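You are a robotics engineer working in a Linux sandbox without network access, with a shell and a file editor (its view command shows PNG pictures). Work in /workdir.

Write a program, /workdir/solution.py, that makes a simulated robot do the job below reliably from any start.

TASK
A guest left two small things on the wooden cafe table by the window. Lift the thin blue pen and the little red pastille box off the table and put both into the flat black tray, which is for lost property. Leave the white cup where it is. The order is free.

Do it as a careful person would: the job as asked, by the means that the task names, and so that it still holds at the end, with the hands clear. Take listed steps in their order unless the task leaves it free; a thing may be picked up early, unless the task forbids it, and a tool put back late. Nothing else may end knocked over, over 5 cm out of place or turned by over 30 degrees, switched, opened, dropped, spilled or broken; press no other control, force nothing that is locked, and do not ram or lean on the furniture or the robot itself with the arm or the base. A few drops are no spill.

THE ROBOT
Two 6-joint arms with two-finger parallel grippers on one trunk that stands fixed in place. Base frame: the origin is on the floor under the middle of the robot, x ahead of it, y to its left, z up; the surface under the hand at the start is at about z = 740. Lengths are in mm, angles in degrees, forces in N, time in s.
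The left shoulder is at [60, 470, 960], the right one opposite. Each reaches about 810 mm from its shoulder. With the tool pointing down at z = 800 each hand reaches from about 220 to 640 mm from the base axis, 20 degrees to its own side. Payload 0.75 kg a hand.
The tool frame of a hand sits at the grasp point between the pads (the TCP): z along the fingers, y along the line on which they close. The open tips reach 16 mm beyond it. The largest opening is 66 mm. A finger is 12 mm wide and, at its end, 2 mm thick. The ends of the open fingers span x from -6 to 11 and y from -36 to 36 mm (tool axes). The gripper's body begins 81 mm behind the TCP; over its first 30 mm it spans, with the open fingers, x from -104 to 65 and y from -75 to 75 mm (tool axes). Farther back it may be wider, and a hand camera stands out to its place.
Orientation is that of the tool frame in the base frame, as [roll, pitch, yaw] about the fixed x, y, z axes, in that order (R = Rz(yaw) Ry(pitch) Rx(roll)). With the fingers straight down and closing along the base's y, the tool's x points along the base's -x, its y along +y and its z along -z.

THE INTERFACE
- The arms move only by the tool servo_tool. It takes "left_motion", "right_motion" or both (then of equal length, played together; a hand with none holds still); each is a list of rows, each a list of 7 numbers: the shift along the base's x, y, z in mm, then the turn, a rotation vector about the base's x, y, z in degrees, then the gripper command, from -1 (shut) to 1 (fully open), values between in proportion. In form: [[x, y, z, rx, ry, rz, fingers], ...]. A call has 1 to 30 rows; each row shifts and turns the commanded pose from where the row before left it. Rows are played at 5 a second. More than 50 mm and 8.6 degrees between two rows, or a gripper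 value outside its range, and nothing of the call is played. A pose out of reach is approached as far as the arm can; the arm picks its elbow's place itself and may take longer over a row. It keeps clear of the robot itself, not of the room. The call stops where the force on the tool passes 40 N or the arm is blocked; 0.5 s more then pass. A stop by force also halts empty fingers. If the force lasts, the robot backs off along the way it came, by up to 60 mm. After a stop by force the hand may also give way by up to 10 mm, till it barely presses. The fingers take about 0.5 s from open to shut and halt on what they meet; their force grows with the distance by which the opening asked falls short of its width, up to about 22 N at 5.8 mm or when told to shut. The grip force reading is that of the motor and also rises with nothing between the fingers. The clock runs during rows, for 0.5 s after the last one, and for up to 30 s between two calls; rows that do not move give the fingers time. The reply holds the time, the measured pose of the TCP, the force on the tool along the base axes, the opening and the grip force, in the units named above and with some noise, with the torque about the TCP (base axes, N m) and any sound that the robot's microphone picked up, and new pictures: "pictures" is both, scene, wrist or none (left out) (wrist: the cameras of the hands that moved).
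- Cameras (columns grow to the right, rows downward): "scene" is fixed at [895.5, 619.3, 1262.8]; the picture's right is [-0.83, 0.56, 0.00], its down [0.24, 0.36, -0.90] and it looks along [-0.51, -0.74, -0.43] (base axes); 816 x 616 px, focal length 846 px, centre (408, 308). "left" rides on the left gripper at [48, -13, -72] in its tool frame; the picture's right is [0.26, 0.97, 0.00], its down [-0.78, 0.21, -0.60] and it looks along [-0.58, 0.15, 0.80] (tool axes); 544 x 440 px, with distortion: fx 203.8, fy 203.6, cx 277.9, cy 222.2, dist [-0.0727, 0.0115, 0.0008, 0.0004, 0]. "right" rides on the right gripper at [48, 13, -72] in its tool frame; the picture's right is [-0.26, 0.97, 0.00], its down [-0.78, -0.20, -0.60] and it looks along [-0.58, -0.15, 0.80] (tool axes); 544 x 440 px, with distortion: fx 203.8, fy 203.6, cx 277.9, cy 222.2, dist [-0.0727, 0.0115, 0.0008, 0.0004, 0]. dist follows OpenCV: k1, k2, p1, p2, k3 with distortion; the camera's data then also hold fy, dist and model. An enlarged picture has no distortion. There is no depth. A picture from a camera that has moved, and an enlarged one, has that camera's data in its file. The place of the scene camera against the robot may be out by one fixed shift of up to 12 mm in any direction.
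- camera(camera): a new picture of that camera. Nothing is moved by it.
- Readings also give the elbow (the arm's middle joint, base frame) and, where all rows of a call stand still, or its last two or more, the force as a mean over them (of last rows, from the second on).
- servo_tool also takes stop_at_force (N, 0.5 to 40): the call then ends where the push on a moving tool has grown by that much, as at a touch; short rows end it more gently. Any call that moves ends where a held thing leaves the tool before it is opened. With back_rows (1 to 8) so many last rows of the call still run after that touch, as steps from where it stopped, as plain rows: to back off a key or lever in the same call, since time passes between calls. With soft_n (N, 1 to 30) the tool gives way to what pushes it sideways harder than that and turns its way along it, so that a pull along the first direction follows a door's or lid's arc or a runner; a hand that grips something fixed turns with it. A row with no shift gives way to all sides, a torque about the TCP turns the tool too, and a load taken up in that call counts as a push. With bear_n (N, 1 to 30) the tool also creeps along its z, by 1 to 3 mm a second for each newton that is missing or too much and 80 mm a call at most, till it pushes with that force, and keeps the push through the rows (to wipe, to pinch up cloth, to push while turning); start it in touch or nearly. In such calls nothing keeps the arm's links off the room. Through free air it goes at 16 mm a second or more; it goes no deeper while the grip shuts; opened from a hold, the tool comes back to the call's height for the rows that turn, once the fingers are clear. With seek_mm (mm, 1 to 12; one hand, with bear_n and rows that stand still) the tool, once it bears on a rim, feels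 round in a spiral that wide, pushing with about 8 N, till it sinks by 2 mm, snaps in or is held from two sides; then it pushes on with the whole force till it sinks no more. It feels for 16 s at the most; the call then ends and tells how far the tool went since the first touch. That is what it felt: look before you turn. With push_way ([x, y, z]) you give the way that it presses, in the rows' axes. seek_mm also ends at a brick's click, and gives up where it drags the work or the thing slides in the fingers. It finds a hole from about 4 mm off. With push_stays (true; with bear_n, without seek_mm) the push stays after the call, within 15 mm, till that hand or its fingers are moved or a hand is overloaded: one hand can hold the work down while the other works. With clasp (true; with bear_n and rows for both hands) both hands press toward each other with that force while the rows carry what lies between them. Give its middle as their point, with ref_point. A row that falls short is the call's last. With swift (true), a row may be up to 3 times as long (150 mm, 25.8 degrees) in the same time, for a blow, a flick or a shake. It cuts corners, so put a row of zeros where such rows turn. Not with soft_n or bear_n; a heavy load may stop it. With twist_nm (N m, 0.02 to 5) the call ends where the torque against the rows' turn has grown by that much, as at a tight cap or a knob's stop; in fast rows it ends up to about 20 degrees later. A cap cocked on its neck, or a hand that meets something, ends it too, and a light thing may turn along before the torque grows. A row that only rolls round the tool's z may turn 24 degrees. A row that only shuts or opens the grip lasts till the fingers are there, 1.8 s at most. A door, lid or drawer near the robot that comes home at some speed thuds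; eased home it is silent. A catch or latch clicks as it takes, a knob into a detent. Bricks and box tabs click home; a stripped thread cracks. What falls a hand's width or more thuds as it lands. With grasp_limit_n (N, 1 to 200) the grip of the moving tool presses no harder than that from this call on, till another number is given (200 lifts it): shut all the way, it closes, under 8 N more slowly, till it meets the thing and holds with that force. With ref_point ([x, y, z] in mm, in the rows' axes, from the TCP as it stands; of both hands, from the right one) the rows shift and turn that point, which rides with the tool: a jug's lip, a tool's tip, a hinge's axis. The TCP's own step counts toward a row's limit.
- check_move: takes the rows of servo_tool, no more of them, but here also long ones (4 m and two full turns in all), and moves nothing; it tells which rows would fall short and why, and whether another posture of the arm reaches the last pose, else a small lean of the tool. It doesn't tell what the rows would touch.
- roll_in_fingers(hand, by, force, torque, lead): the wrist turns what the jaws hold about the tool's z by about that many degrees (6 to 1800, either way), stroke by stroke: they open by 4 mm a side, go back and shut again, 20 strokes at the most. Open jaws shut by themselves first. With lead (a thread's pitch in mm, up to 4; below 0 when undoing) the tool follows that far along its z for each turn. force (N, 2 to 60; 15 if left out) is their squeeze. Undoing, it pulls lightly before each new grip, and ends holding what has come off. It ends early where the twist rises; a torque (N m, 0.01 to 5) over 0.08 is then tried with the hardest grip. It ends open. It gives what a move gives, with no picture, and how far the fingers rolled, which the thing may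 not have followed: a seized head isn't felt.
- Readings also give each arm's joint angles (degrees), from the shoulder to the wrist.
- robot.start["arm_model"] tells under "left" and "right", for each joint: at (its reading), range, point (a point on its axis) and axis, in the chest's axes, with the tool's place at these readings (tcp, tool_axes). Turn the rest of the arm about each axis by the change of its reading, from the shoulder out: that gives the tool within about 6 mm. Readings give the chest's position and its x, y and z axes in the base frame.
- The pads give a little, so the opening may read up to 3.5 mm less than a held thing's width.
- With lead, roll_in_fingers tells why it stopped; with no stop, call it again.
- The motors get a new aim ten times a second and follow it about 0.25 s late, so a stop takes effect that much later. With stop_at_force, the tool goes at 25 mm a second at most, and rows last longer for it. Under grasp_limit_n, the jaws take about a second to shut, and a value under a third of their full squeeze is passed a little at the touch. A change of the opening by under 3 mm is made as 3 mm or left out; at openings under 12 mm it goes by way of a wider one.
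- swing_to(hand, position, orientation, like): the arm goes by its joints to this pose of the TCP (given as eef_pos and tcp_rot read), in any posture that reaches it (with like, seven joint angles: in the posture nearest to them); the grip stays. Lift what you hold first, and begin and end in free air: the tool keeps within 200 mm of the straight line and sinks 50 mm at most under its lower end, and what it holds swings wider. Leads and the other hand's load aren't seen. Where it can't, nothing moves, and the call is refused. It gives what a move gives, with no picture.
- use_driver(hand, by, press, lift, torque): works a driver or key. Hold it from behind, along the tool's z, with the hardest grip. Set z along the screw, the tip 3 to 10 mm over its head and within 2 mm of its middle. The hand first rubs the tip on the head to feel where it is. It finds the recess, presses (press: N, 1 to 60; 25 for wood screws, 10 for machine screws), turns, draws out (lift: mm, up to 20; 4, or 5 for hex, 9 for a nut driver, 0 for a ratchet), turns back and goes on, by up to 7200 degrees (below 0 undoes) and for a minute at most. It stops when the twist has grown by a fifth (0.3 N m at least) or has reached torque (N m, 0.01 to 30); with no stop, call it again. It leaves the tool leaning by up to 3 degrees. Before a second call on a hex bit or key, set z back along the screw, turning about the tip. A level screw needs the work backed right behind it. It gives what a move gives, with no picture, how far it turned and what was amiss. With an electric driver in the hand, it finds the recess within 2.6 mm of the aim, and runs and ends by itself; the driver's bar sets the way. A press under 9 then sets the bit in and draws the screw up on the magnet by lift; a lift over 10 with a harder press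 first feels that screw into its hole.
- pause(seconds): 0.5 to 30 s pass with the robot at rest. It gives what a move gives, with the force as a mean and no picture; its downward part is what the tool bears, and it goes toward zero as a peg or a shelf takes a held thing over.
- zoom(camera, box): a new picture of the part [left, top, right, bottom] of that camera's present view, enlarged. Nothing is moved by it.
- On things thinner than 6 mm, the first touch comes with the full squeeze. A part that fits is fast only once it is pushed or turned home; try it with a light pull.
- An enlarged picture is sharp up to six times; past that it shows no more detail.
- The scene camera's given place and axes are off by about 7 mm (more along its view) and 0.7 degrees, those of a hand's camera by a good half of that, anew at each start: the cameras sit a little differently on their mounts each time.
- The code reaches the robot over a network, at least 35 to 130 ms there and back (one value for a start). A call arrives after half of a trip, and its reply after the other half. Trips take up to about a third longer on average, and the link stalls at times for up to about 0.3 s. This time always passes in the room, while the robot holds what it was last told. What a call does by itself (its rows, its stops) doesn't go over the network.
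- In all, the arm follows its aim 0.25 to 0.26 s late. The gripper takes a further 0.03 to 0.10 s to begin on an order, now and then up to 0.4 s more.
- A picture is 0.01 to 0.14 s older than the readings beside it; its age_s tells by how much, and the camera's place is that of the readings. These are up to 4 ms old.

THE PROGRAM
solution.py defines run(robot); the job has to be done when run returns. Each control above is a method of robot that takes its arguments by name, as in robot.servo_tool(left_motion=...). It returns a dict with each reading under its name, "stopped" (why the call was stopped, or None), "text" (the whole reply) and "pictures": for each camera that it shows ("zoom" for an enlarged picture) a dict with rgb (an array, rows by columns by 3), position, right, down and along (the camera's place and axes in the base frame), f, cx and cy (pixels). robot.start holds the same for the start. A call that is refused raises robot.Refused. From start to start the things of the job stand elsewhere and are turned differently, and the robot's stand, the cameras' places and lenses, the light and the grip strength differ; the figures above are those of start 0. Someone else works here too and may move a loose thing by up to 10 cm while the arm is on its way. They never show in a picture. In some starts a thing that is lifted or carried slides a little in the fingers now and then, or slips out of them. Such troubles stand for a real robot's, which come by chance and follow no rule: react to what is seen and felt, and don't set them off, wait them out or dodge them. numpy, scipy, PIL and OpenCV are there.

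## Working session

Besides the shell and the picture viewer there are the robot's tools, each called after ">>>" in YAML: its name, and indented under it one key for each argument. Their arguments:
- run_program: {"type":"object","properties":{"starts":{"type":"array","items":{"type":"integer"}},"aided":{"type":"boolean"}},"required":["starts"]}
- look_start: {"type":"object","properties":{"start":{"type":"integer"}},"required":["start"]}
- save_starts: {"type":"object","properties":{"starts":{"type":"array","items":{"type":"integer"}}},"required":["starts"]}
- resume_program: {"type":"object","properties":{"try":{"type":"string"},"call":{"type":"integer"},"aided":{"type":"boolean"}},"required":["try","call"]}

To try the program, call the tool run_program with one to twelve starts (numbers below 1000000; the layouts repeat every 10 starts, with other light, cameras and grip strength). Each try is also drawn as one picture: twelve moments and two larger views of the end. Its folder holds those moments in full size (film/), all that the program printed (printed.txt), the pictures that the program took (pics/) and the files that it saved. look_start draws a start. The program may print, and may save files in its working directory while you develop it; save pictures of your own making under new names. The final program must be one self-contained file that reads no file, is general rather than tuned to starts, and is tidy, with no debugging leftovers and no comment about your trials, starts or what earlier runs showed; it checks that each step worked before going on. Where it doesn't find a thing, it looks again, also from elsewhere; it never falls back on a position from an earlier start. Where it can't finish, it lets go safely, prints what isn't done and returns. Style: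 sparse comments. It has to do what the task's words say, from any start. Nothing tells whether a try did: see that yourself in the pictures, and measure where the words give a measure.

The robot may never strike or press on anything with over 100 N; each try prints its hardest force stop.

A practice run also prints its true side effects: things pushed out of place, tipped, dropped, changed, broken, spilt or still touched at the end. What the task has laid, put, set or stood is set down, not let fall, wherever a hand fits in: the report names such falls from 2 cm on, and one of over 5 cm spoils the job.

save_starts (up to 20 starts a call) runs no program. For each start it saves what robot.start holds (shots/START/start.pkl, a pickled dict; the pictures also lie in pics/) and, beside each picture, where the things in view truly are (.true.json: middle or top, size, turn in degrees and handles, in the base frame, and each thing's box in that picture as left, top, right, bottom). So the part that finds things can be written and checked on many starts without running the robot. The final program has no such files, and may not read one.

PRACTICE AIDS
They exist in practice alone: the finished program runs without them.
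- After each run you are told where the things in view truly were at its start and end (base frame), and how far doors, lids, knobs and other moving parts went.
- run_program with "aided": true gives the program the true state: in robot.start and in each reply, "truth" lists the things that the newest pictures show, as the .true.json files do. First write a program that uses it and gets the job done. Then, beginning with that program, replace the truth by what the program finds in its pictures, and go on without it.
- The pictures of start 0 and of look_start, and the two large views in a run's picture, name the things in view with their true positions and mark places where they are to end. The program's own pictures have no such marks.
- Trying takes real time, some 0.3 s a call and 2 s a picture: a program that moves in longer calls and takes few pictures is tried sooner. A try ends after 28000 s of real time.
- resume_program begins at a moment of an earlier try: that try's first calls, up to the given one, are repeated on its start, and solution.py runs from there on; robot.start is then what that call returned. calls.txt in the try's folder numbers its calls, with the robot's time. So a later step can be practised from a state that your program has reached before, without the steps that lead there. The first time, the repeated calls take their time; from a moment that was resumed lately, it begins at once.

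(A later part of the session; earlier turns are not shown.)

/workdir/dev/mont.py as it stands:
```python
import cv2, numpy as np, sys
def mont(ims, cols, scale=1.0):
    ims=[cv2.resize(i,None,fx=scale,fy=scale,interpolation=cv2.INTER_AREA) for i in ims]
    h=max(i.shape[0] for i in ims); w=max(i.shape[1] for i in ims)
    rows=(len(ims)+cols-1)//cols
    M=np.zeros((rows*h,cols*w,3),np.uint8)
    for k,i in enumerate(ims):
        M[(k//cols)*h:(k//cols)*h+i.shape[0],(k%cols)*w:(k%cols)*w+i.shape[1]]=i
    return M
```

View /workdir/dev/m1.png

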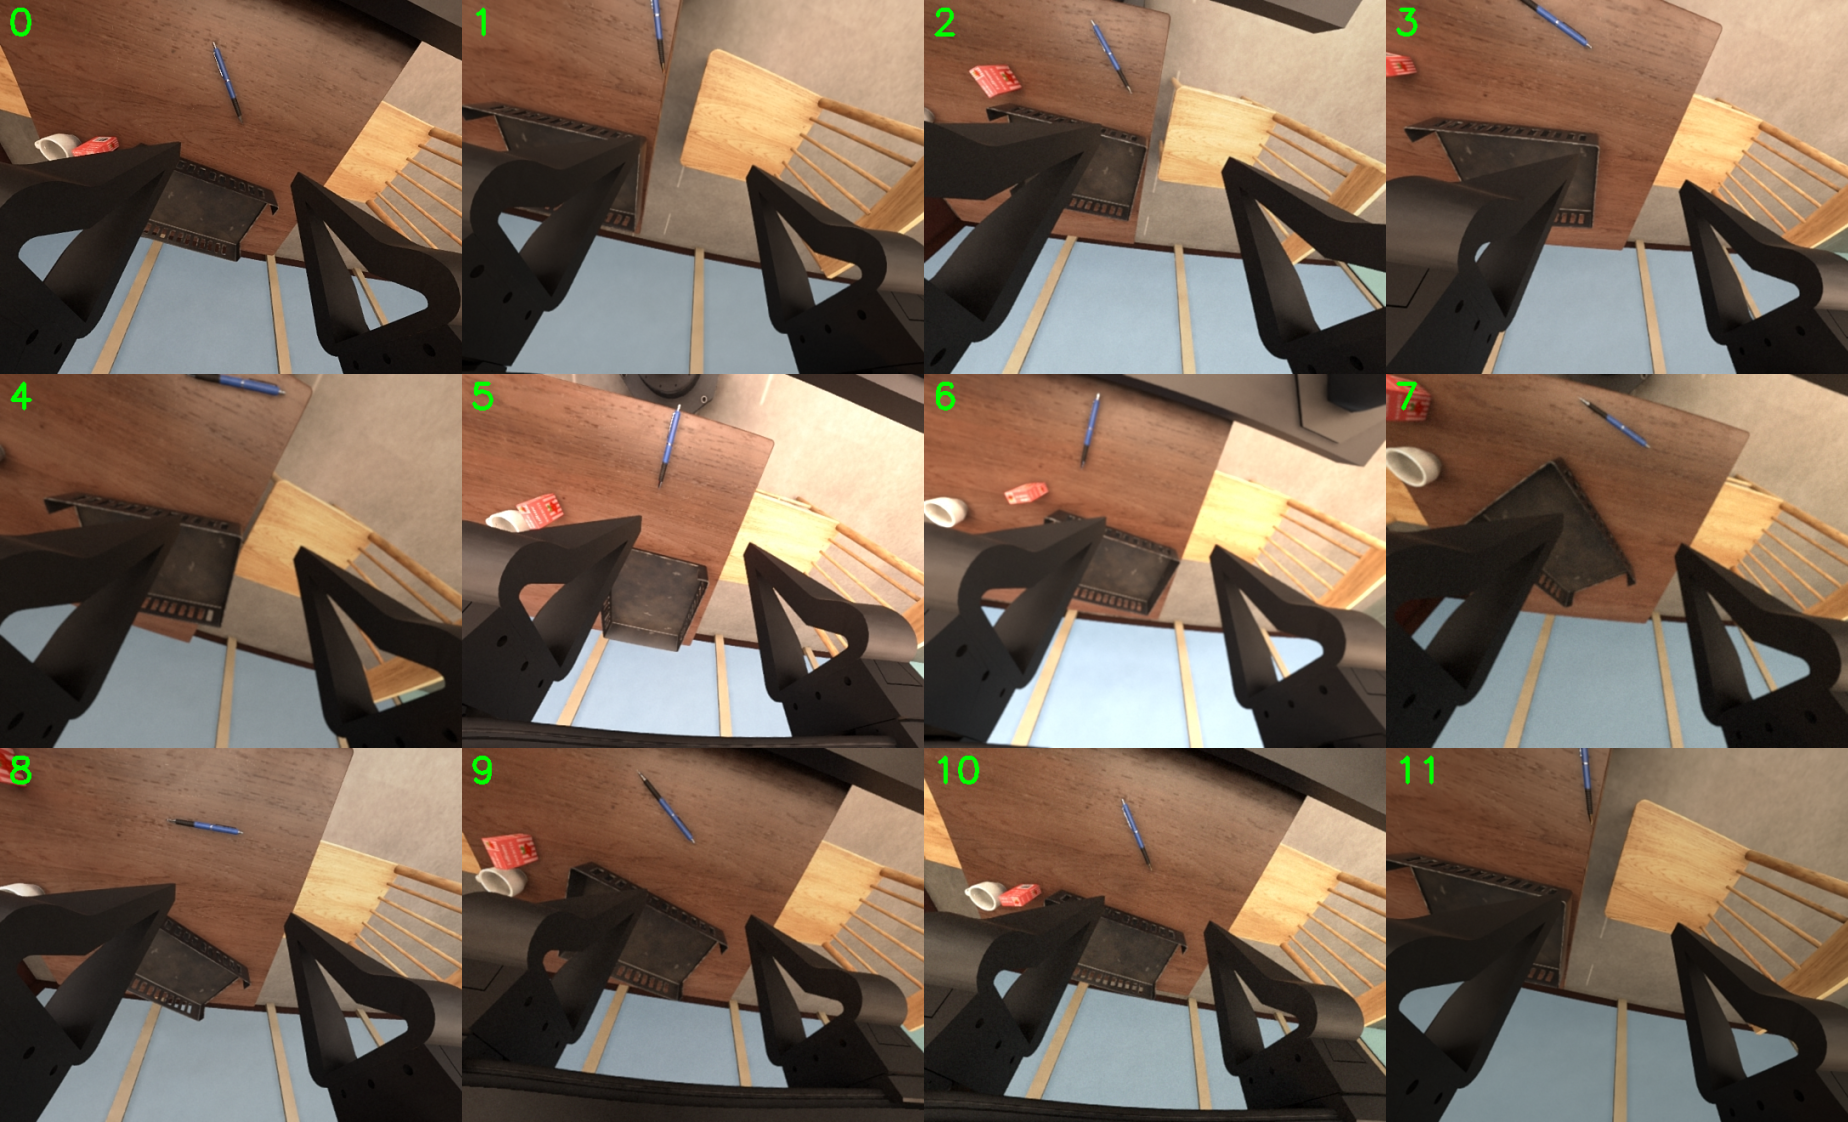

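View /workdir/dev/m2.png

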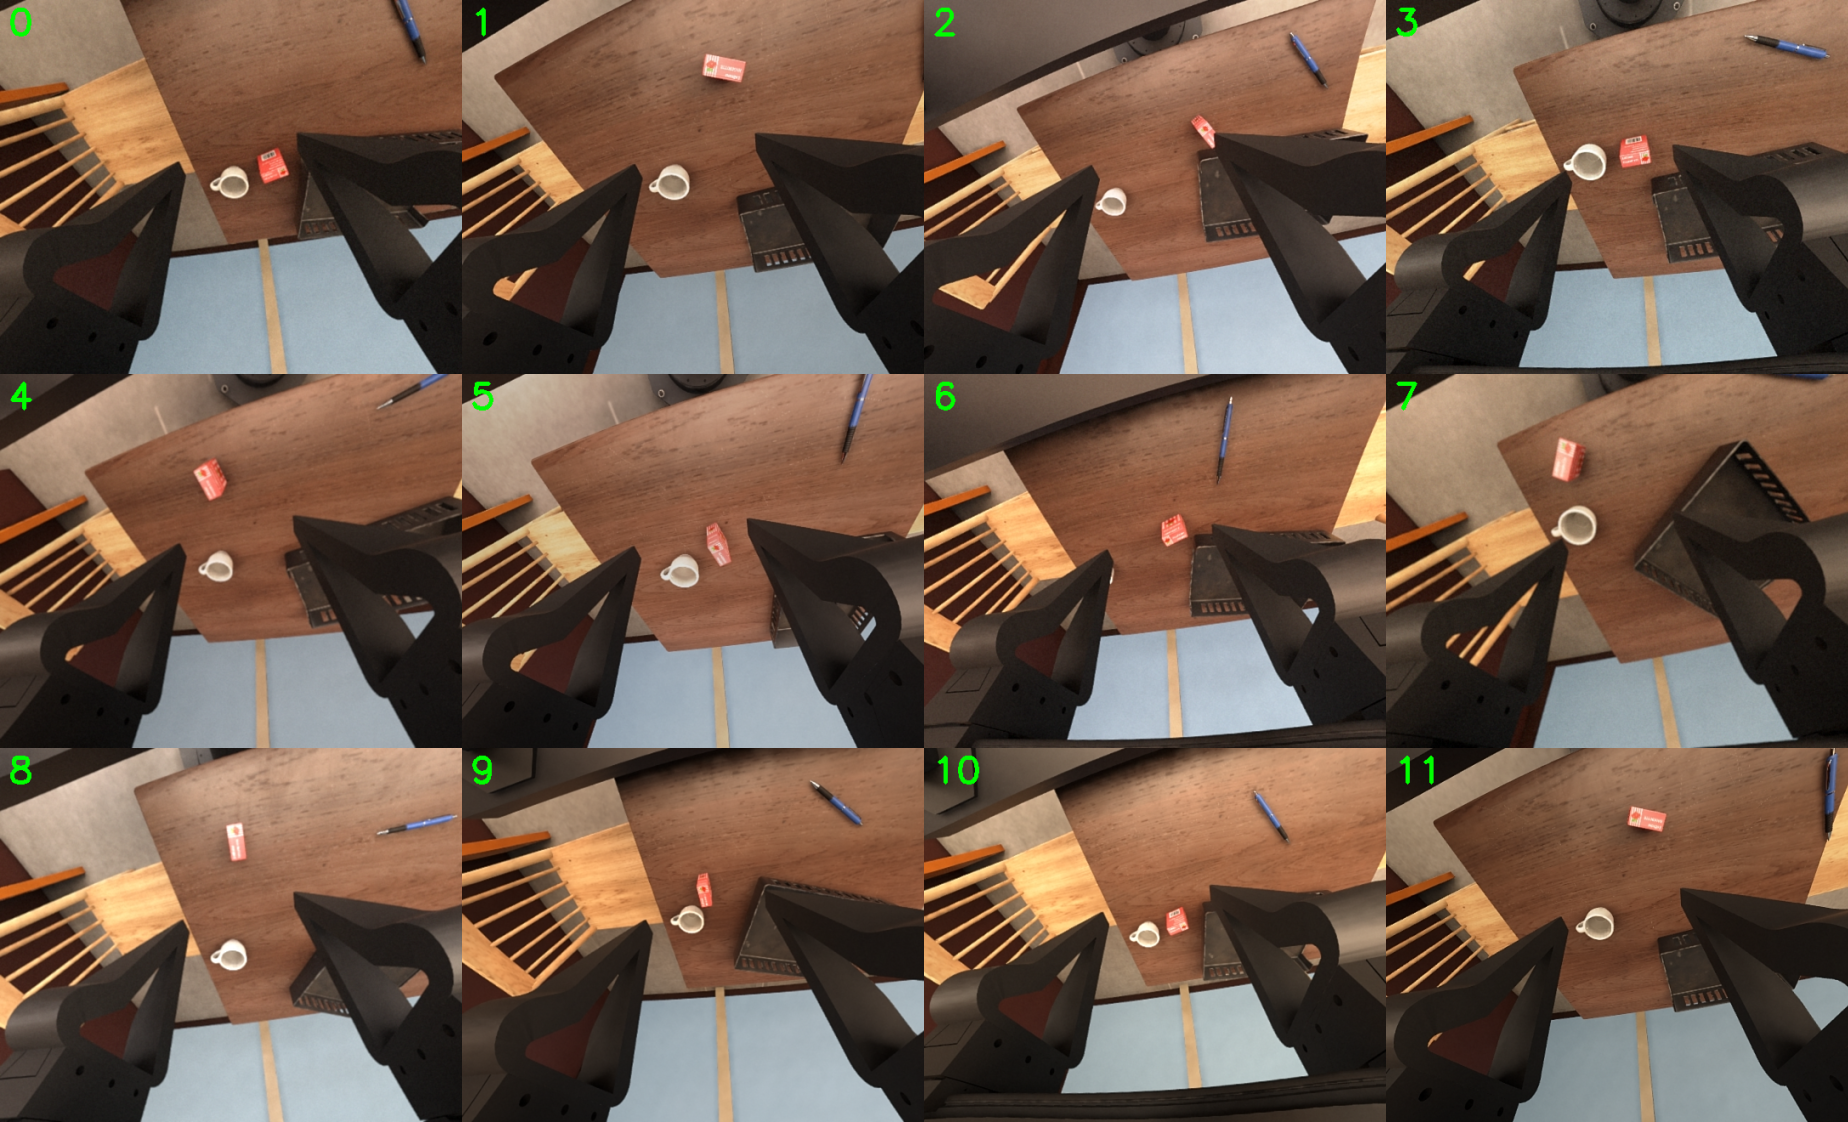

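```bash
cd /workdir/dev; cat > camerr.py <<'E'
import json,pickle,sys,numpy as np,cv2
from scipy.spatial.transform import Rotation as Rot
from scipy.optimize import least_squares
np.set_printoptions(precision=1,suppress=True,linewidth=160)
def proj(p,P,dr=np.zeros(3),dt=np.zeros(3)):
    R=np.array([p['right'],p['down'],p['along']]).T
    R=Rot.from_rotvec(np.radians(dr)).as_matrix()@R
    q=(P-p['position']-dt)@R
    x=q[:,:2]/q[:,2:]
    if 'dist' in p:
        k1,k2,p1,p2,k3=p['dist']; r2=(x**2).sum(1,keepdims=True)
        x=x*(1+k1*r2+k2*r2**2)
    return x*[p['f'],p.get('fy',p['f'])]+[p['cx'],p['cy']]
def corners(t):
    s=np.array(t['size'])/2
    c=np.array([[a,b,d] for a in(-1,1) for b in (-1,1) for d in (-1,1)])*s
    return c@Rot.from_euler('z',t['yaw'],degrees=True).as_matrix().T+t['centre']
if __name__=='__main__':
  for s in range(20):
    st=pickle.load(open(f'/workdir/shots/{s}/start.pkl','rb'))
    for c in ('scene','left','right'):
        p=st['pictures'][c]
        T=[t for t in json.load(open(f'/workdir/shots/{s}/pics/000_{c}.true.json'))['things'] if 'cup' not in t['name']]
        H,W=p['rgb'].shape[:2]
        def res(x):
            o=[]
            for t in T:
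                u=proj(p,corners(t),x[:3],x[3:]); b=np.r_[u.min(0),u.max(0)]; tb=np.array(t['box'])
                ok=(tb>0)&(tb<[W,H,W,H])
                o+=list((b-tb)*ok)
            return np.r_[o,x[3:]/5]
        r=least_squares(res,np.zeros(6),loss='soft_l1')
        ex=''
        if c!='scene':
            R=Rot.from_euler('xyz',st[c+'_tcp_rot'],degrees=True).as_matrix()
            ex=(R.T@(p['position']-st[c+'_eef_pos']),np.round(R.T@p['along'],2)*100,p['f'])
        print(s,c,len(T),'rot',r.x[:3],'t',r.x[3:],'rms %.1f -> %.1f'%(np.std(res(np.zeros(6))),np.std(r.fun)),*ex)
E
python3 camerr.py
```

```text
0 scene 3 rot [0.3 0.4 1. ] t [11.2 15.4  1.9] rms 11.7 -> 6.4
0 left 3 rot [-2.2 -0.2  0.9] t [-1.5 -6.   5. ] rms 8.7 -> 4.0 [ 48.  -12.  -72.9] [-58.  15.  80.] 203.8
0 right 3 rot [ 0.5 -1.8  0.4] t [ 1.  -2.9 -3.4] rms 5.4 -> 3.2 [ 47.9  12.6 -72.8] [-58. -15.  80.] 203.8
1 scene 3 rot [-0.6  0.6 -0.2] t [ 1.1  1.2 -9.3] rms 4.7 -> 2.0Traceback (most recent call last):
  File "/workdir/dev/camerr.py", line 32, in <module>
    r=least_squares(res,np.zeros(6),loss='soft_l1')
    return func(*args, **kwargs)
    vector_fun = VectorFunction(
        fun_wrapped,
    ...<6 lines>...
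        workers=workers
    )
    self._update_fun()
    ~~~~~~~~~~~~~~~~^^
    self.f = self.fun_wrapped(xp_copy(self.x))
             ~~~~~~~~~~~~~~~~^^^^^^^^^^^^^^^^^
    return np.atleast_1d(self.fun(x))
                         ~~~~~~~~^^^
    return self.f(x, *self.args, **self.kwargs)
           ~~~~~~^^^^^^^^^^^^^^^^^^^^^^^^^^^^^^
  File "/workdir/dev/camerr.py", line 28, in res
    u=proj(p,corners(t),x[:3],x[3:]); b=np.r_[u.min(0),u.max(0)]; tb=np.array(t['box'])
                                                                              ~^^^^^^^
KeyError: 'box'
```

```bash
cd /workdir; cat > solution.py <<'E'
import numpy as np, pickle
from scipy.spatial.transform import Rotation as Rot
np.set_printoptions(precision=1,suppress=True,linewidth=170)
def pose(r,h): return np.array(r[h+'_eef_pos']),Rot.from_euler('xyz',r[h+'_tcp_rot'],degrees=True).as_matrix()
def down(yaw,tilt=0): return (Rot.from_euler('z',yaw,degrees=True)*Rot.from_euler('y',-tilt,degrees=True)).as_matrix()@np.diag([-1.,1,-1])
def run(robot):
    log=[]
    st={'r':robot.start}
    T={t['name']:t for t in robot.start['truth']}
    print(robot.start['truth'])
    h='left'
    cp,cR=pose(robot.start,h)
    cmd=[cp,cR]
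    def go(p,R,g,step=30,tag='',**k):
        d=np.array(p)-cmd[0]; w=Rot.from_matrix(R@cmd[1].T).as_rotvec(degrees=True)
        n=int(max(1,np.ceil(np.linalg.norm(d)/step),np.ceil(np.linalg.norm(w)/7)))
        r=robot.servo_tool(**{h+'_motion':[list(d/n)+list(w/n)+[g]]*n},**k)
        cmd[0]=np.array(p,float);cmd[1]=R
        q,Q=pose(r,h)
        print(tag,'t',r['time_s'],'cmd',cmd[0],'err',q-cmd[0],Rot.from_matrix(Q@R.T).as_rotvec(degrees=True),'F',r[h+'_wrist_force'],'w',r[h+'_gripper_width'],r[h+'_finger_force'],r['stopped'])
        log.append((tag,r)); return r
    pen=T['pen']; c=np.array(pen['centre']); yaw=(pen['yaw']+90+40)%180-90-40
    R=down(yaw)
    for z in (950,900,860,830,800):
        r=go([c[0],c[1],z],R,1,tag='look',pictures='both' if z in(950,800) else 'wrist')
    print(r['text']); print(r.keys())
    r=go([c[0],c[1],800],R,1,tag='still')
    r=go([c[0],c[1],800],R,1,tag='still')
    r=go([c[0],c[1],800],R,0,tag='half',pictures='wrist')
    for z in range(790,730,-4):
        r=go([c[0],c[1],z],R,0,tag='down',pictures='wrist' if z in (770,758,750) else 'none')
    r=go([c[0],c[1],750],R,0,tag='up')
    r=go([c[0],c[1],750],R,-1,tag='shut',pictures='both')
    r=go([c[0],c[1],800],R,-1,tag='lift',pictures='both')
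    r=go([c[0],c[1],752],R,-1,tag='lower',stop_at_force=5)
    print(r['text'])
    r=go([c[0],c[1],752],R,0,tag='open')
    r=go([c[0],c[1],850],R,0,tag='up')
    r=go([c[0],c[1],850],R,-1,tag='shut',pictures='wrist')
    pickle.dump(log,open('log.pkl','wb'))
E
```

```text
(no output)
```

>>> run_program:
  starts: [0]
  aided: true

```text
start 0: the program ran to its end; ended at 29 s after 30 calls; force stops 0; side effects: none; picture: runs/002_start0/film.png
truly, at the start (base frame, mm): pen middle [328.0, 65.0, 745.0], turned 36.0 degrees; letter tray middle [626.0, 52.0, 772.0], turned 173.0 degrees; rosehip pastille box middle [502.0, -175.0, 777.0], turned 103.0 degrees; espresso cup middle [526.0, -271.0, 768.0], turned -90.0 degrees
truly, at the end (base frame, mm): pen middle [324.0, 70.0, 745.0], turned 39.0 degrees; letter tray middle [626.0, 52.0, 772.0], turned 173.0 degrees; rosehip pastille box middle [502.0, -175.0, 777.0], turned 103.0 degrees; espresso cup middle [526.0, -271.0, 768.0], turned -90.0 degrees
9] [-0.  -1.   0.1] F [1.7, -0.1, 5.1] w 33.0 0.0 None
down t 16.9 cmd [328.  65. 754.] err [-0.3  1.5  8.7] [-0.1 -1.1  0.1] F [2.6, -2.8, 5.4] w 33.0 0.0 None
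down t 17.7 cmd [328.  65. 750.] err [-0.4  1.4  8.1] [-0.  -1.   0.1] F [2.6, -3.2, 4.7] w 33.0 0.0 None
down t 18.6 cmd [328.  65. 746.] err [-0.1  1.3 10.2] [-0.2 -1.1  0.1] F [1.8, -1.2, 9.3] w 33.4 0.5 None
down t 19.4 cmd [328.  65. 742.] err [ 0.1  1.1 14.2] [-0.3 -1.2  0.1] F [-1.9, 3.9, 14.8] w 33.9 2.0 None
down t 20.3 cmd [328.  65. 738.] err [ 0.4  0.8 18.2] [-0.3 -1.2  0.1] F [-0.6, 3.6, 20.6] w 34.9 3.9 None
down t 21.1 cmd [328.  65. 734.] err [ 0.6  0.5 22.4] [-0.4 -1.3  0.1] F [-1.9, 4.1, 26.0] w 35.7 5.6 None
up t 22.0 cmd [328.  65. 750.] err [-0.2  1.2  6.2] [-0.2 -1.1  0.1] F [2.2, -4.9, 6.6] w 33.4 0.7 None
shut t 23.0 cmd [328.  65. 750.] err [-0.4  2.3  6. ] [ 0.  -1.1 -0. ] F [3.1, -4.4, 3.5] w 9.0 22.0 None
lift t 24.1 cmd [328.  65. 800.] err [ -5.2   9.6 -13.5] [2.  0.1 0.2] F [0.2, -1.6, -8.5] w 9.0 22.1 None
lower t 25.3 cmd [328.  65. 752.] err [-4.8  9.2 34.7] [ 1.9 -0.   0.2] F [-2.0, 2.1, -0.3] w 9.0 22.2 stopped in row 1 (left hand): the force on the tool changed by as much as was asked; the commanded pose now lies on the row's line, as far along as the tool got
time_s: 25.3
left_eef_pos: [323.2, 74.2, 786.7]
left_tcp_rot: [178.5, 1.1, -143.8]
left_wrist_force: [-2.0, 2.1, -0.3]
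left_torque: [-0.3, -0.28, -0.05]
left_gripper_width: 9.0
left_finger_force: 22.2
left_joint angles: [56.8, 38.7, 0.0, 86.0, -1.2, 56.9, 93.6]
left_elbow: [188.0, 274.0, 1157.0]
right_eef_pos: [359.8, -213.2, 1012.6]
right_tcp_rot: [-179.4, -0.5, -179.9]
right_wrist_force: [0.3, -1.5, 0.5]
right_torque: [0.01, 0.06, 0.05]
right_gripper_width: 65.9
right_finger_force: 0.0
right_joint angles: [40.7, 7.8, 0.0, 89.2, -0.1, 83.7, 40.5]
right_elbow: [136.1, -405.1, 1249.1]
left joints allow a turn about the tool's z of: [270.0, -80.0]
chest position: [0.0, 0.1, 960.0]
chest axes: [[1.0, 0.0, 0.0], [0.0, 1.0, 0.0], [0.0, 0.0, 1.0]]
stopped in row 1 (left hand): the force on the tool changed by as much as was asked; the commanded pose now lies on the row's line, as far along as the tool got
open t 26.4 cmd [328.  65. 752.] err [-4.8  9.2 34.7] [ 1.9 -0.   0.2] F [-2.0, 2.2, 0.0] w 33.0 0.0 None
up t 27.9 cmd [328.  65. 850.] err [-6.  11.  20.4] [3.5 1.  0.2] F [-0.6, 2.1, -9.0] w 33.0 0.1 None
shut t 28.9 cmd [328.  65. 850.] err [-6.2 10.4 22.7] [3.5 1.  0.3] F [3.6, -5.9, -6.4] w 0.0 17.4 None
```

```bash
cd /workdir; ls runs/002_start0 runs/002_start0/pics; head -22 runs/002_start0/printed.txt | cut -c1-900; grep -E "^(dict_keys|still|half|down)" runs/002_start0/printed.txt
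```

```text
runs/002_start0:
calls.txt
film
film.png
log.pkl
pics
printed.txt
solution.py

runs/002_start0/pics:
000_left.json
000_left.png
000_right.json
000_right.png
000_scene.json
000_scene.png
001_left.json
001_left.png
001_scene.json
001_scene.png
002_left.json
002_left.png
003_left.json
003_left.png
004_left.json
004_left.png
005_left.json
005_left.png
005_scene.json
005_scene.png
008_left.json
008_left.png
015_left.json
015_left.png
018_left.json
018_left.png
021_left.json
021_left.png
028_left.json
028_left.png
028_scene.json
028_scene.png
029_left.json
029_left.png
029_scene.json
029_scene.png
033_left.json
033_left.png
[{'name': 'pen', 'centre': [328.0, 65.0, 745.0], 'size': [142.0, 12.0, 10.0], 'yaw': 36.0, 'tilt': 0, 'foot_top_z': [740.0, 750.0]}, {'name': 'letter tray', 'centre': [626.0, 52.0, 772.0], 'size': [255.0, 345.0, 65.0], 'yaw': 173.0, 'tilt': 0, 'foot_top_z': [740.0, 805.0]}, {'name': 'rosehip pastille box', 'centre': [502.0, -175.0, 777.0], 'size': [48.0, 22.0, 75.0], 'yaw': 103.0, 'tilt': 0, 'foot_top_z': [740.0, 815.0]}, {'name': 'espresso cup', 'centre': [526.0, -271.0, 768.0], 'size': [84.0, 60.0, 56.0], 'yaw': -90.0, 'tilt': 0, 'foot_top_z': [740.0, 796.0], 'handles': [[526.0, -310.0, 777.0]]}]
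look t 1.8 cmd [328.  65. 950.] err [0.3 0.7 8.9] [-0.1 -0.8 -0.1] F [2.7, -3.1, 8.2] w 65.9 0.1 None
look t 2.9 cmd [328.  65. 900.] err [ 1.4 -0.8 10.5] [-0.1 -0.8 -0. ] F [2.0, -2.4, 5.7] w 65.9 0.1 None
look t 3.9 cmd [328.  65. 860.] err [ 1.  -0.3  8.9] [-0.1 -0.8 -0. ] F [3.7, -4.3, 5.5] w 65.9 0.1 None
look t 4.8 cmd [328.  65. 830.] err [0.4 1.  9.3] [-0.1 -0.8 -0. ] F [3.7, -3.4, 5.2] w 65.9 0.0 None
look t 5.6 cmd [328.  65. 800.] err [0.3 1.2 9. ] [-0.1 -0.9 -0. ] F [3.6, -4.3, 5.6] w 65.9 0.0 None
time_s: 5.6
left_eef_pos: [328.3, 66.2, 809.0]
left_tcp_rot: [-179.4, 0.7, -144.0]
left_wrist_force: [3.6, -4.3, 5.6]
left_torque: [0.22, 0.28, 0.02]
left_gripper_width: 65.9
left_finger_force: 0.0
left_joint angles: [56.7, 36.6, 0.0, 84.8, -0.7, 58.0, 93.0]
left_elbow: [184.7, 281.1, 1165.1]
right_eef_pos: [360.0, -213.4, 1012.6]
right_tcp_rot: [-179.4, -0.5, 180.0]
right_wrist_force: [-0.3, -1.7, 0.6]
right_torque: [0.02, 0.05, 0.06]
right_gripper_width: 65.9
right_finger_force: 0.0
right_joint angles: [40.6, 7.8, 0.0, 89.2, -0.1, 83.7, 40.5]
dict_keys(['stopped', 'text', 'time_s', 'left_eef_pos', 'left_tcp_rot', 'left_wrist_force', 'left_torque', 'left_gripper_width', 'left_finger_force', 'left_joint angles', 'left_elbow', 'right_eef_pos', 'right_tcp_rot', 'right_wrist_force', 'right_torque', 'right_gripper_width', 'right_finger_force', 'right_joint angles', 'right_elbow', "left joints allow a turn about the tool's z of", 'chest position', 'chest axes', 'truth', 'pictures'])
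still t 6.5 cmd [328.  65. 800.] err [0.1 1.5 8.1] [-0.1 -0.9 -0. ] F [3.0, -3.3, 5.2] w 65.9 0.2 None
still t 7.3 cmd [328.  65. 800.] err [0.  1.5 8.1] [-0.1 -0.9 -0. ] F [4.2, -5.5, 5.6] w 65.9 0.0 None
half t 8.4 cmd [328.  65. 800.] err [-0.1  2.3  7.1] [-0.  -1.   0.1] F [2.0, -1.2, 4.8] w 33.0 0.2 None
down t 9.2 cmd [328.  65. 790.] err [0.3 1.4 8.6] [-0.2 -1.   0.1] F [3.8, -4.8, 5.2] w 33.0 0.1 None
down t 10.1 cmd [328.  65. 786.] err [0.  1.7 8.1] [-0.2 -1.   0.1] F [1.9, -2.6, 5.5] w 33.0 0.0 None
down t 10.9 cmd [328.  65. 782.] err [0.4 1.5 8. ] [-0.2 -1.   0.1] F [3.4, -4.1, 4.7] w 33.0 0.0 None
down t 11.8 cmd [328.  65. 778.] err [0.5 1.1 7.9] [-0.2 -1.   0.1] F [3.2, -4.1, 6.2] w 33.0 0.1 None
down t 12.7 cmd [328.  65. 774.] err [0.5 1.3 8.3] [-0.2 -1.   0.1] F [2.9, -4.2, 5.9] w 33.0 0.2 None
down t 13.5 cmd [328.  65. 770.] err [0.4 1.6 7.8] [-0.2 -1.   0.1] F [3.3, -4.3, 4.2] w 33.0 0.0 None
down t 14.3 cmd [328.  65. 766.] err [0.1 1.7 7.8] [-0.  -1.   0.1] F [2.1, -2.3, 4.9] w 33.0 0.0 None
down t 15.2 cmd [328.  65. 762.] err [0.3 1.6 7.4] [-0.  -1.   0.1] F [1.9, -1.0, 5.6] w 33.0 0.0 None
down t 16.0 cmd [328.  65. 758.] err [0.3 1.8 7.9] [-0.  -1.   0.1] F [1.7, -0.1, 5.1] w 33.0 0.0 None
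down t 16.9 cmd [328.  65. 754.] err [-0.3  1.5  8.7] [-0.1 -1.1  0.1] F [2.6, -2.8, 5.4] w 33.0 0.0 None
down t 17.7 cmd [328.  65. 750.] err [-0.4  1.4  8.1] [-0.  -1.   0.1] F [2.6, -3.2, 4.7] w 33.0 0.0 None
down t 18.6 cmd [328.  65. 746.] err [-0.1  1.3 10.2] [-0.2 -1.1  0.1] F [1.8, -1.2, 9.3] w 33.4 0.5 None
down t 19.4 cmd [328.  65. 742.] err [ 0.1  1.1 14.2] [-0.3 -1.2  0.1] F [-1.9, 3.9, 14.8] w 33.9 2.0 None
down t 20.3 cmd [328.  65. 738.] err [ 0.4  0.8 18.2] [-0.3 -1.2  0.1] F [-0.6, 3.6, 20.6] w 34.9 3.9 None
down t 21.1 cmd [328.  65. 734.] err [ 0.6  0.5 22.4] [-0.4 -1.3  0.1] F [-1.9, 4.1, 26.0] w 35.7 5.6 None
```

View /workdir/runs/002_start0/film.png

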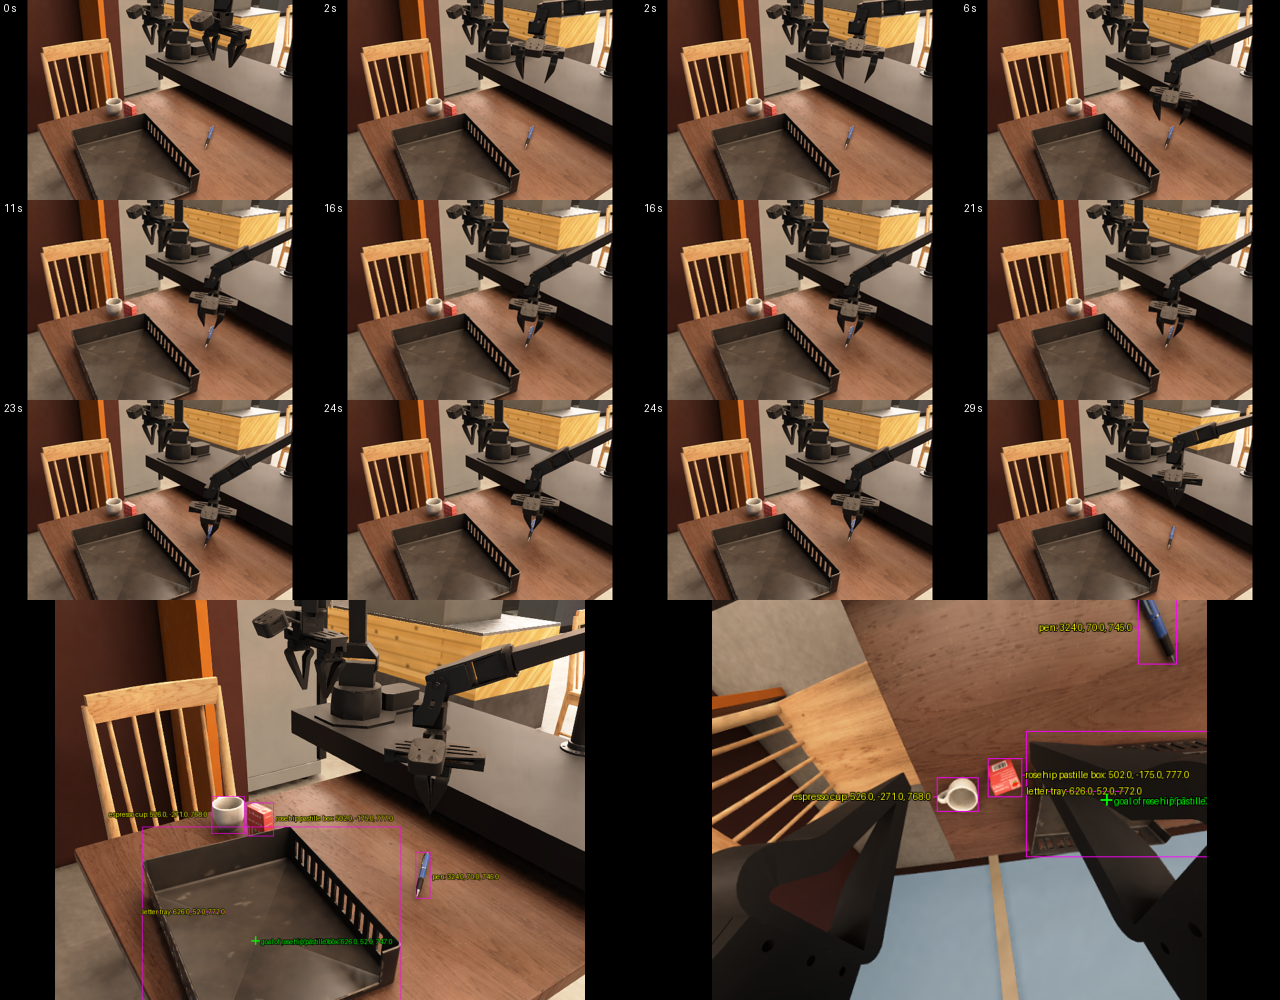

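```bash
cd /workdir/dev; python3 -c "
from mont import *
def L(n):
    i=cv2.imread(f'../runs/002_start0/pics/{n:03d}_left.png'); cv2.putText(i,str(n),(10,40),0,1.4,(0,255,0),3); return i
cv2.imwrite('m1.png',mont([L(s) for s in (1,3,5,8,15,21,28,29,33)],3,1))
"; cat ../runs/002_start0/calls.txt | head -8 | cut -c1-200
```

```text
1 1.8 s servo_tool
2 2.9 s servo_tool
3 3.9 s servo_tool
4 4.8 s servo_tool
5 5.6 s servo_tool
6 6.5 s servo_tool
7 7.3 s servo_tool
8 8.4 s servo_tool
```

View /workdir/dev/m1.png

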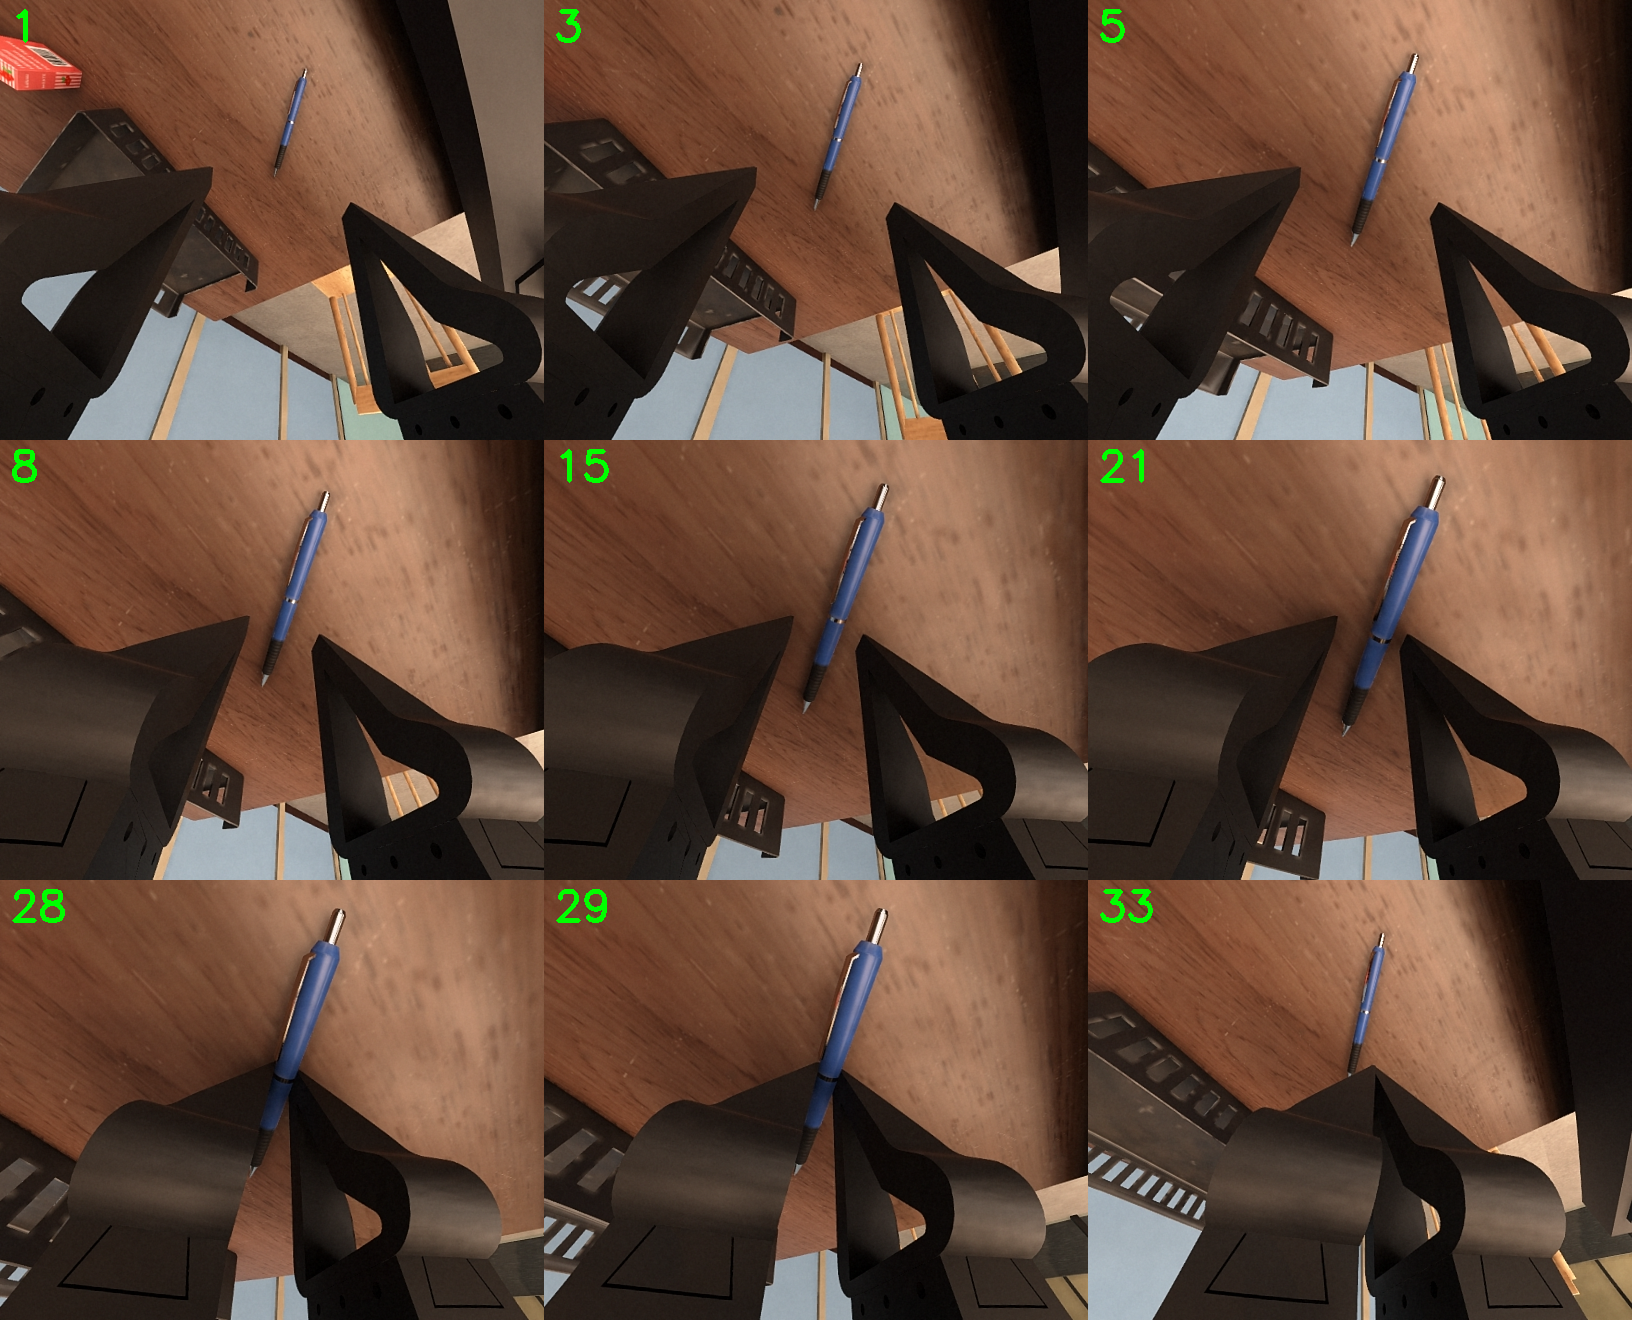

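```bash
cd /workdir/dev; cat > kin.py <<'E'
import numpy as np
from scipy.spatial.transform import Rotation as Rot
np.set_printoptions(precision=1,suppress=True,linewidth=170)
def rot(axis, deg):
    return Rot.from_rotvec(np.asarray(axis, float) * np.radians(deg)).as_matrix()
def pose(r,h): return np.array(r[h+'_eef_pos']),Rot.from_euler('xyz',r[h+'_tcp_rot'],degrees=True).as_matrix()
def down(yaw,tilt=0): return (Rot.from_euler('z',yaw,degrees=True)*Rot.from_euler('y',-tilt,degrees=True)).as_matrix()@np.diag([-1.,1,-1])
class Chain:
    def __init__(s,start,h):
        m=start['arm_model'][h]; k=[0,1,3,4,5,6]
        A=np.array(start['chest axes']).T; c=np.array(start['chest position'])
        s.q0=np.array(m['at'])[k]; s.rng=np.array(m['range'])[k]
        s.pt=np.array(m['point'])[k]@A.T+c; s.ax=np.array(m['axis'])[k]@A.T
        s.ax/=np.linalg.norm(s.ax,axis=1,keepdims=True)
        s.p0=A@m['tcp']+c; s.R0=A@np.array(m['tool_axes']).T
    def fk(s,q):
        R=np.eye(3);t=np.zeros(3);ax=[];pt=[]
        for a,p,d in zip(s.ax,s.pt,q-s.q0):
            ax.append(R@a);pt.append(R@p+t)
            Q=rot(a,d); t=t+R@(p-Q@p); R=R@Q
        p=R@s.p0+t; ax=np.array(ax)
        J=np.vstack([np.radians(np.cross(ax,p-np.array(pt))).T,ax.T])
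        return p,R@s.R0,J
    def ik(s,p,R,q):
        q=np.array(q,float)
        for _ in range(30):
            a,A,J=s.fk(q); e=np.r_[p-a,Rot.from_matrix(R@A.T).as_rotvec(degrees=True)]
            if np.abs(e).max()<.01: break
            q+=np.clip(np.linalg.solve(J.T@J+1e-4*np.eye(6),J.T@e),-15,15)
        return q
def joints(r,h): return np.array(r[h+'_joint angles'])[[0,1,3,4,5,6]]
E
cd ..; (cat dev/kin.py; cat <<'E'
import pickle
def run(robot):
    rng=np.random.default_rng(0)
    for h in ('left','right'):
        ch=Chain(robot.start,h)
        cmd=list(pose(robot.start,h))
        def go(p,R,g=1,step=30,tag='',n=None,**k):
            d=np.array(p)-cmd[0]; w=Rot.from_matrix(R@cmd[1].T).as_rotvec(degrees=True)
            n=n or int(max(1,np.ceil(np.linalg.norm(d)/step),np.ceil(np.linalg.norm(w)/7)))
            r=robot.servo_tool(**{h+'_motion':[list(d/n)+list(w/n)+[g]]*n},**k)
            cmd[0]=np.array(p,float);cmd[1]=R
            q,Q=pose(r,h); j=joints(r,h); jc=ch.ik(cmd[0],R,j)
            print(h[0],tag,cmd[0],'err',q-cmd[0],'q',j,'lag',jc-j,'fk',ch.fk(j)[0]-q,r['stopped'] or '')
            return r
        s=1 if h=='left' else -1
        p0=np.array([380,s*200,900.]); R=down(0)
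        go(p0,R,tag='big')
        for ax in (np.array([1,0,0.]),np.array([0,1,0.]),np.array([0,0,1.])):
            for k in (30,24,18,12,6,0): go(p0+ax*k,R,tag='step')
        for k in range(3): go(p0,R,tag='still')
        go([560,s*100,900],down(-s*30,25),tag='far')
        go([590,s*80,900],down(-s*30,25),tag='far')
        go([590,s*80,880],down(-s*30,25),tag='far')
        go([590,s*80,920],down(-s*30,25),tag='far')
        go([350,s*300,1000],down(0),tag='home')
E
) > solution.py
```

```text
(no output)
```

>>> run_program:
  starts: [1]
  aided: true

```text
start 1: the program ran to its end; ended at 54 s after 54 calls; force stops 0; side effects: none; picture: runs/003_start1/film.png
truly, at the start (base frame, mm): pen middle [363.0, 272.0, 745.0], turned 19.0 degrees; letter tray middle [687.0, 120.0, 772.0], turned 2.0 degrees; rosehip pastille box middle [313.0, -34.0, 777.0], turned -116.0 degrees; espresso cup middle [470.0, -175.0, 768.0], turned -90.0 degrees
truly, at the end (base frame, mm): pen middle [363.0, 272.0, 745.0], turned 19.0 degrees; letter tray middle [687.0, 120.0, 772.0], turned 2.0 degrees; rosehip pastille box middle [313.0, -34.0, 777.0], turned -116.0 degrees; espresso cup middle [470.0, -175.0, 768.0], turned -90.0 degrees
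0.4 -0.3] 
r step [ 380. -182.  900.] err [-1.2 -0.4 -0.7] q [41.9 19.8 94.5  0.3 66.2 41.9] lag [ 0.1 -0.2  0.  -0.3 -0.3 -0. ] fk [ 0.1 -0.  -0.4] 
r step [ 380. -188.  900.] err [-2.4 -0.3 -5.1] q [41.5 19.8 95.4  0.3 66.1 41.4] lag [-0.1 -0.9  0.2 -0.3 -0.6 -0.1] fk [-0.2  0.5 -0.2] 
r step [ 380. -194.  900.] err [-2.1 -0.8 -5.8] q [40.7 19.1 96.5  0.3 65.7 40.7] lag [ 0.  -0.8  0.2 -0.3 -0.6 -0. ] fk [ 0.3 -0.1  0.5] 
r step [ 380. -200.  900.] err [-2.5 -0.5 -5.3] q [40.2 18.4 97.5  0.3 65.3 40.1] lag [-0.1 -0.8  0.2 -0.3 -0.6 -0. ] fk [0.3 0.5 0.4] 
r step [ 380. -200.  930.] err [ -4.   -2.3 -10. ] q [40.1 16.2 95.6  0.3 69.7 40.1] lag [ 0.  -0.8 -0.8 -0.3  0.1 -0. ] fk [0.2 0.  0.4] 
r step [ 380. -200.  924.] err [-2.9 -1.2 -3.6] q [40.1 16.2 95.5  0.3 69.4 40.1] lag [ 0.  -0.4 -0.1 -0.3 -0.6 -0. ] fk [ 0.3 -0.1  0.4] 
r step [ 380. -200.  918.] err [-1.7 -0.2  0.3] q [40.1 16.2 96.   0.3 68.3 40.1] lag [ 0.   0.   0.  -0.3 -0.5 -0. ] fk [-0.  -0.4  0.1] 
r step [ 380. -200.  912.] err [-1.1  0.2  4.3] q [40.1 16.2 96.4  0.3 67.5 40.1] lag [ 0.   0.5  0.2 -0.3 -0.7 -0. ] fk [-0.1 -0.4  0.1] 
r step [ 380. -200.  906.] err [-0.1  1.1  8.2] q [40.1 16.2 96.8  0.3 66.4 40.1] lag [ 0.   0.9  0.4 -0.3 -0.7 -0. ] fk [ 0.1 -0.2  0.3] 
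r step [ 380. -200.  900.] err [ 0.   1.3 11.3] q [40.2 16.3 97.3  0.3 65.5 40.1] lag [-0.1  1.3  0.4 -0.3 -0.8 -0. ] fk [-0.3  0.3  0.1] 
r still [ 380. -200.  900.] err [-0.6  0.6 10.1] q [40.2 16.4 97.5  0.3 65.4 40.1] lag [-0.1  1.2  0.2 -0.3 -0.7 -0. ] fk [-0.3  0.4 -0.4] 
r still [ 380. -200.  900.] err [-0.6  0.6 10.1] q [40.2 16.4 97.5  0.3 65.4 40.1] lag [-0.1  1.2  0.2 -0.3 -0.7 -0. ] fk [-0.3  0.4 -0.4] 
r still [ 380. -200.  900.] err [-0.6  0.6 10.1] q [40.2 16.4 97.5  0.3 65.4 40.1] lag [-0.1  1.2  0.2 -0.3 -0.7 -0. ] fk [-0.3  0.4 -0.4] 
r far [ 560. -100.  900.] err [-4.  -1.7  1.9] q [37.2 41.3 60.6 -2.3 54.   8. ] lag [ 0.3  0.6 -0.6 -1.6 -0.7  1.1] fk [0.1 0.3 0.1] 
r far [590. -80. 900.] err [-1.  -0.2  0.5] q [36.9 52.6 39.8 -2.  63.1  7.2] lag [ 0.4  0.   0.2 -1.4 -0.5  0.9] fk [ 0.2 -0.1  0.2] 
r far [590. -80. 880.] err [0.4 1.  6.1] q [36.9 53.1 41.8 -1.9 60.2  7.2] lag [ 0.4  0.1  1.  -1.6 -0.9  1.1] fk [-0.2  0.1 -0.3] 
r far [590. -80. 920.] err [-1.2 -0.8 -6.9] q [36.9 53.1 36.3 -1.9 66.7  7.2] lag [ 0.4 -0.6  0.1 -1.4 -0.3  0.7] fk [-0.1  0.3  0.1] 
r home [ 350. -300. 1000.] err [ 3.9  5.6 -0.6] q [ 30.6  -1.7 103.7   0.5  78.5  30. ] lag [-0.3 -1.5  1.6 -0.5 -0.6  0.3] fk [-0.1  0.3  0.1]
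```

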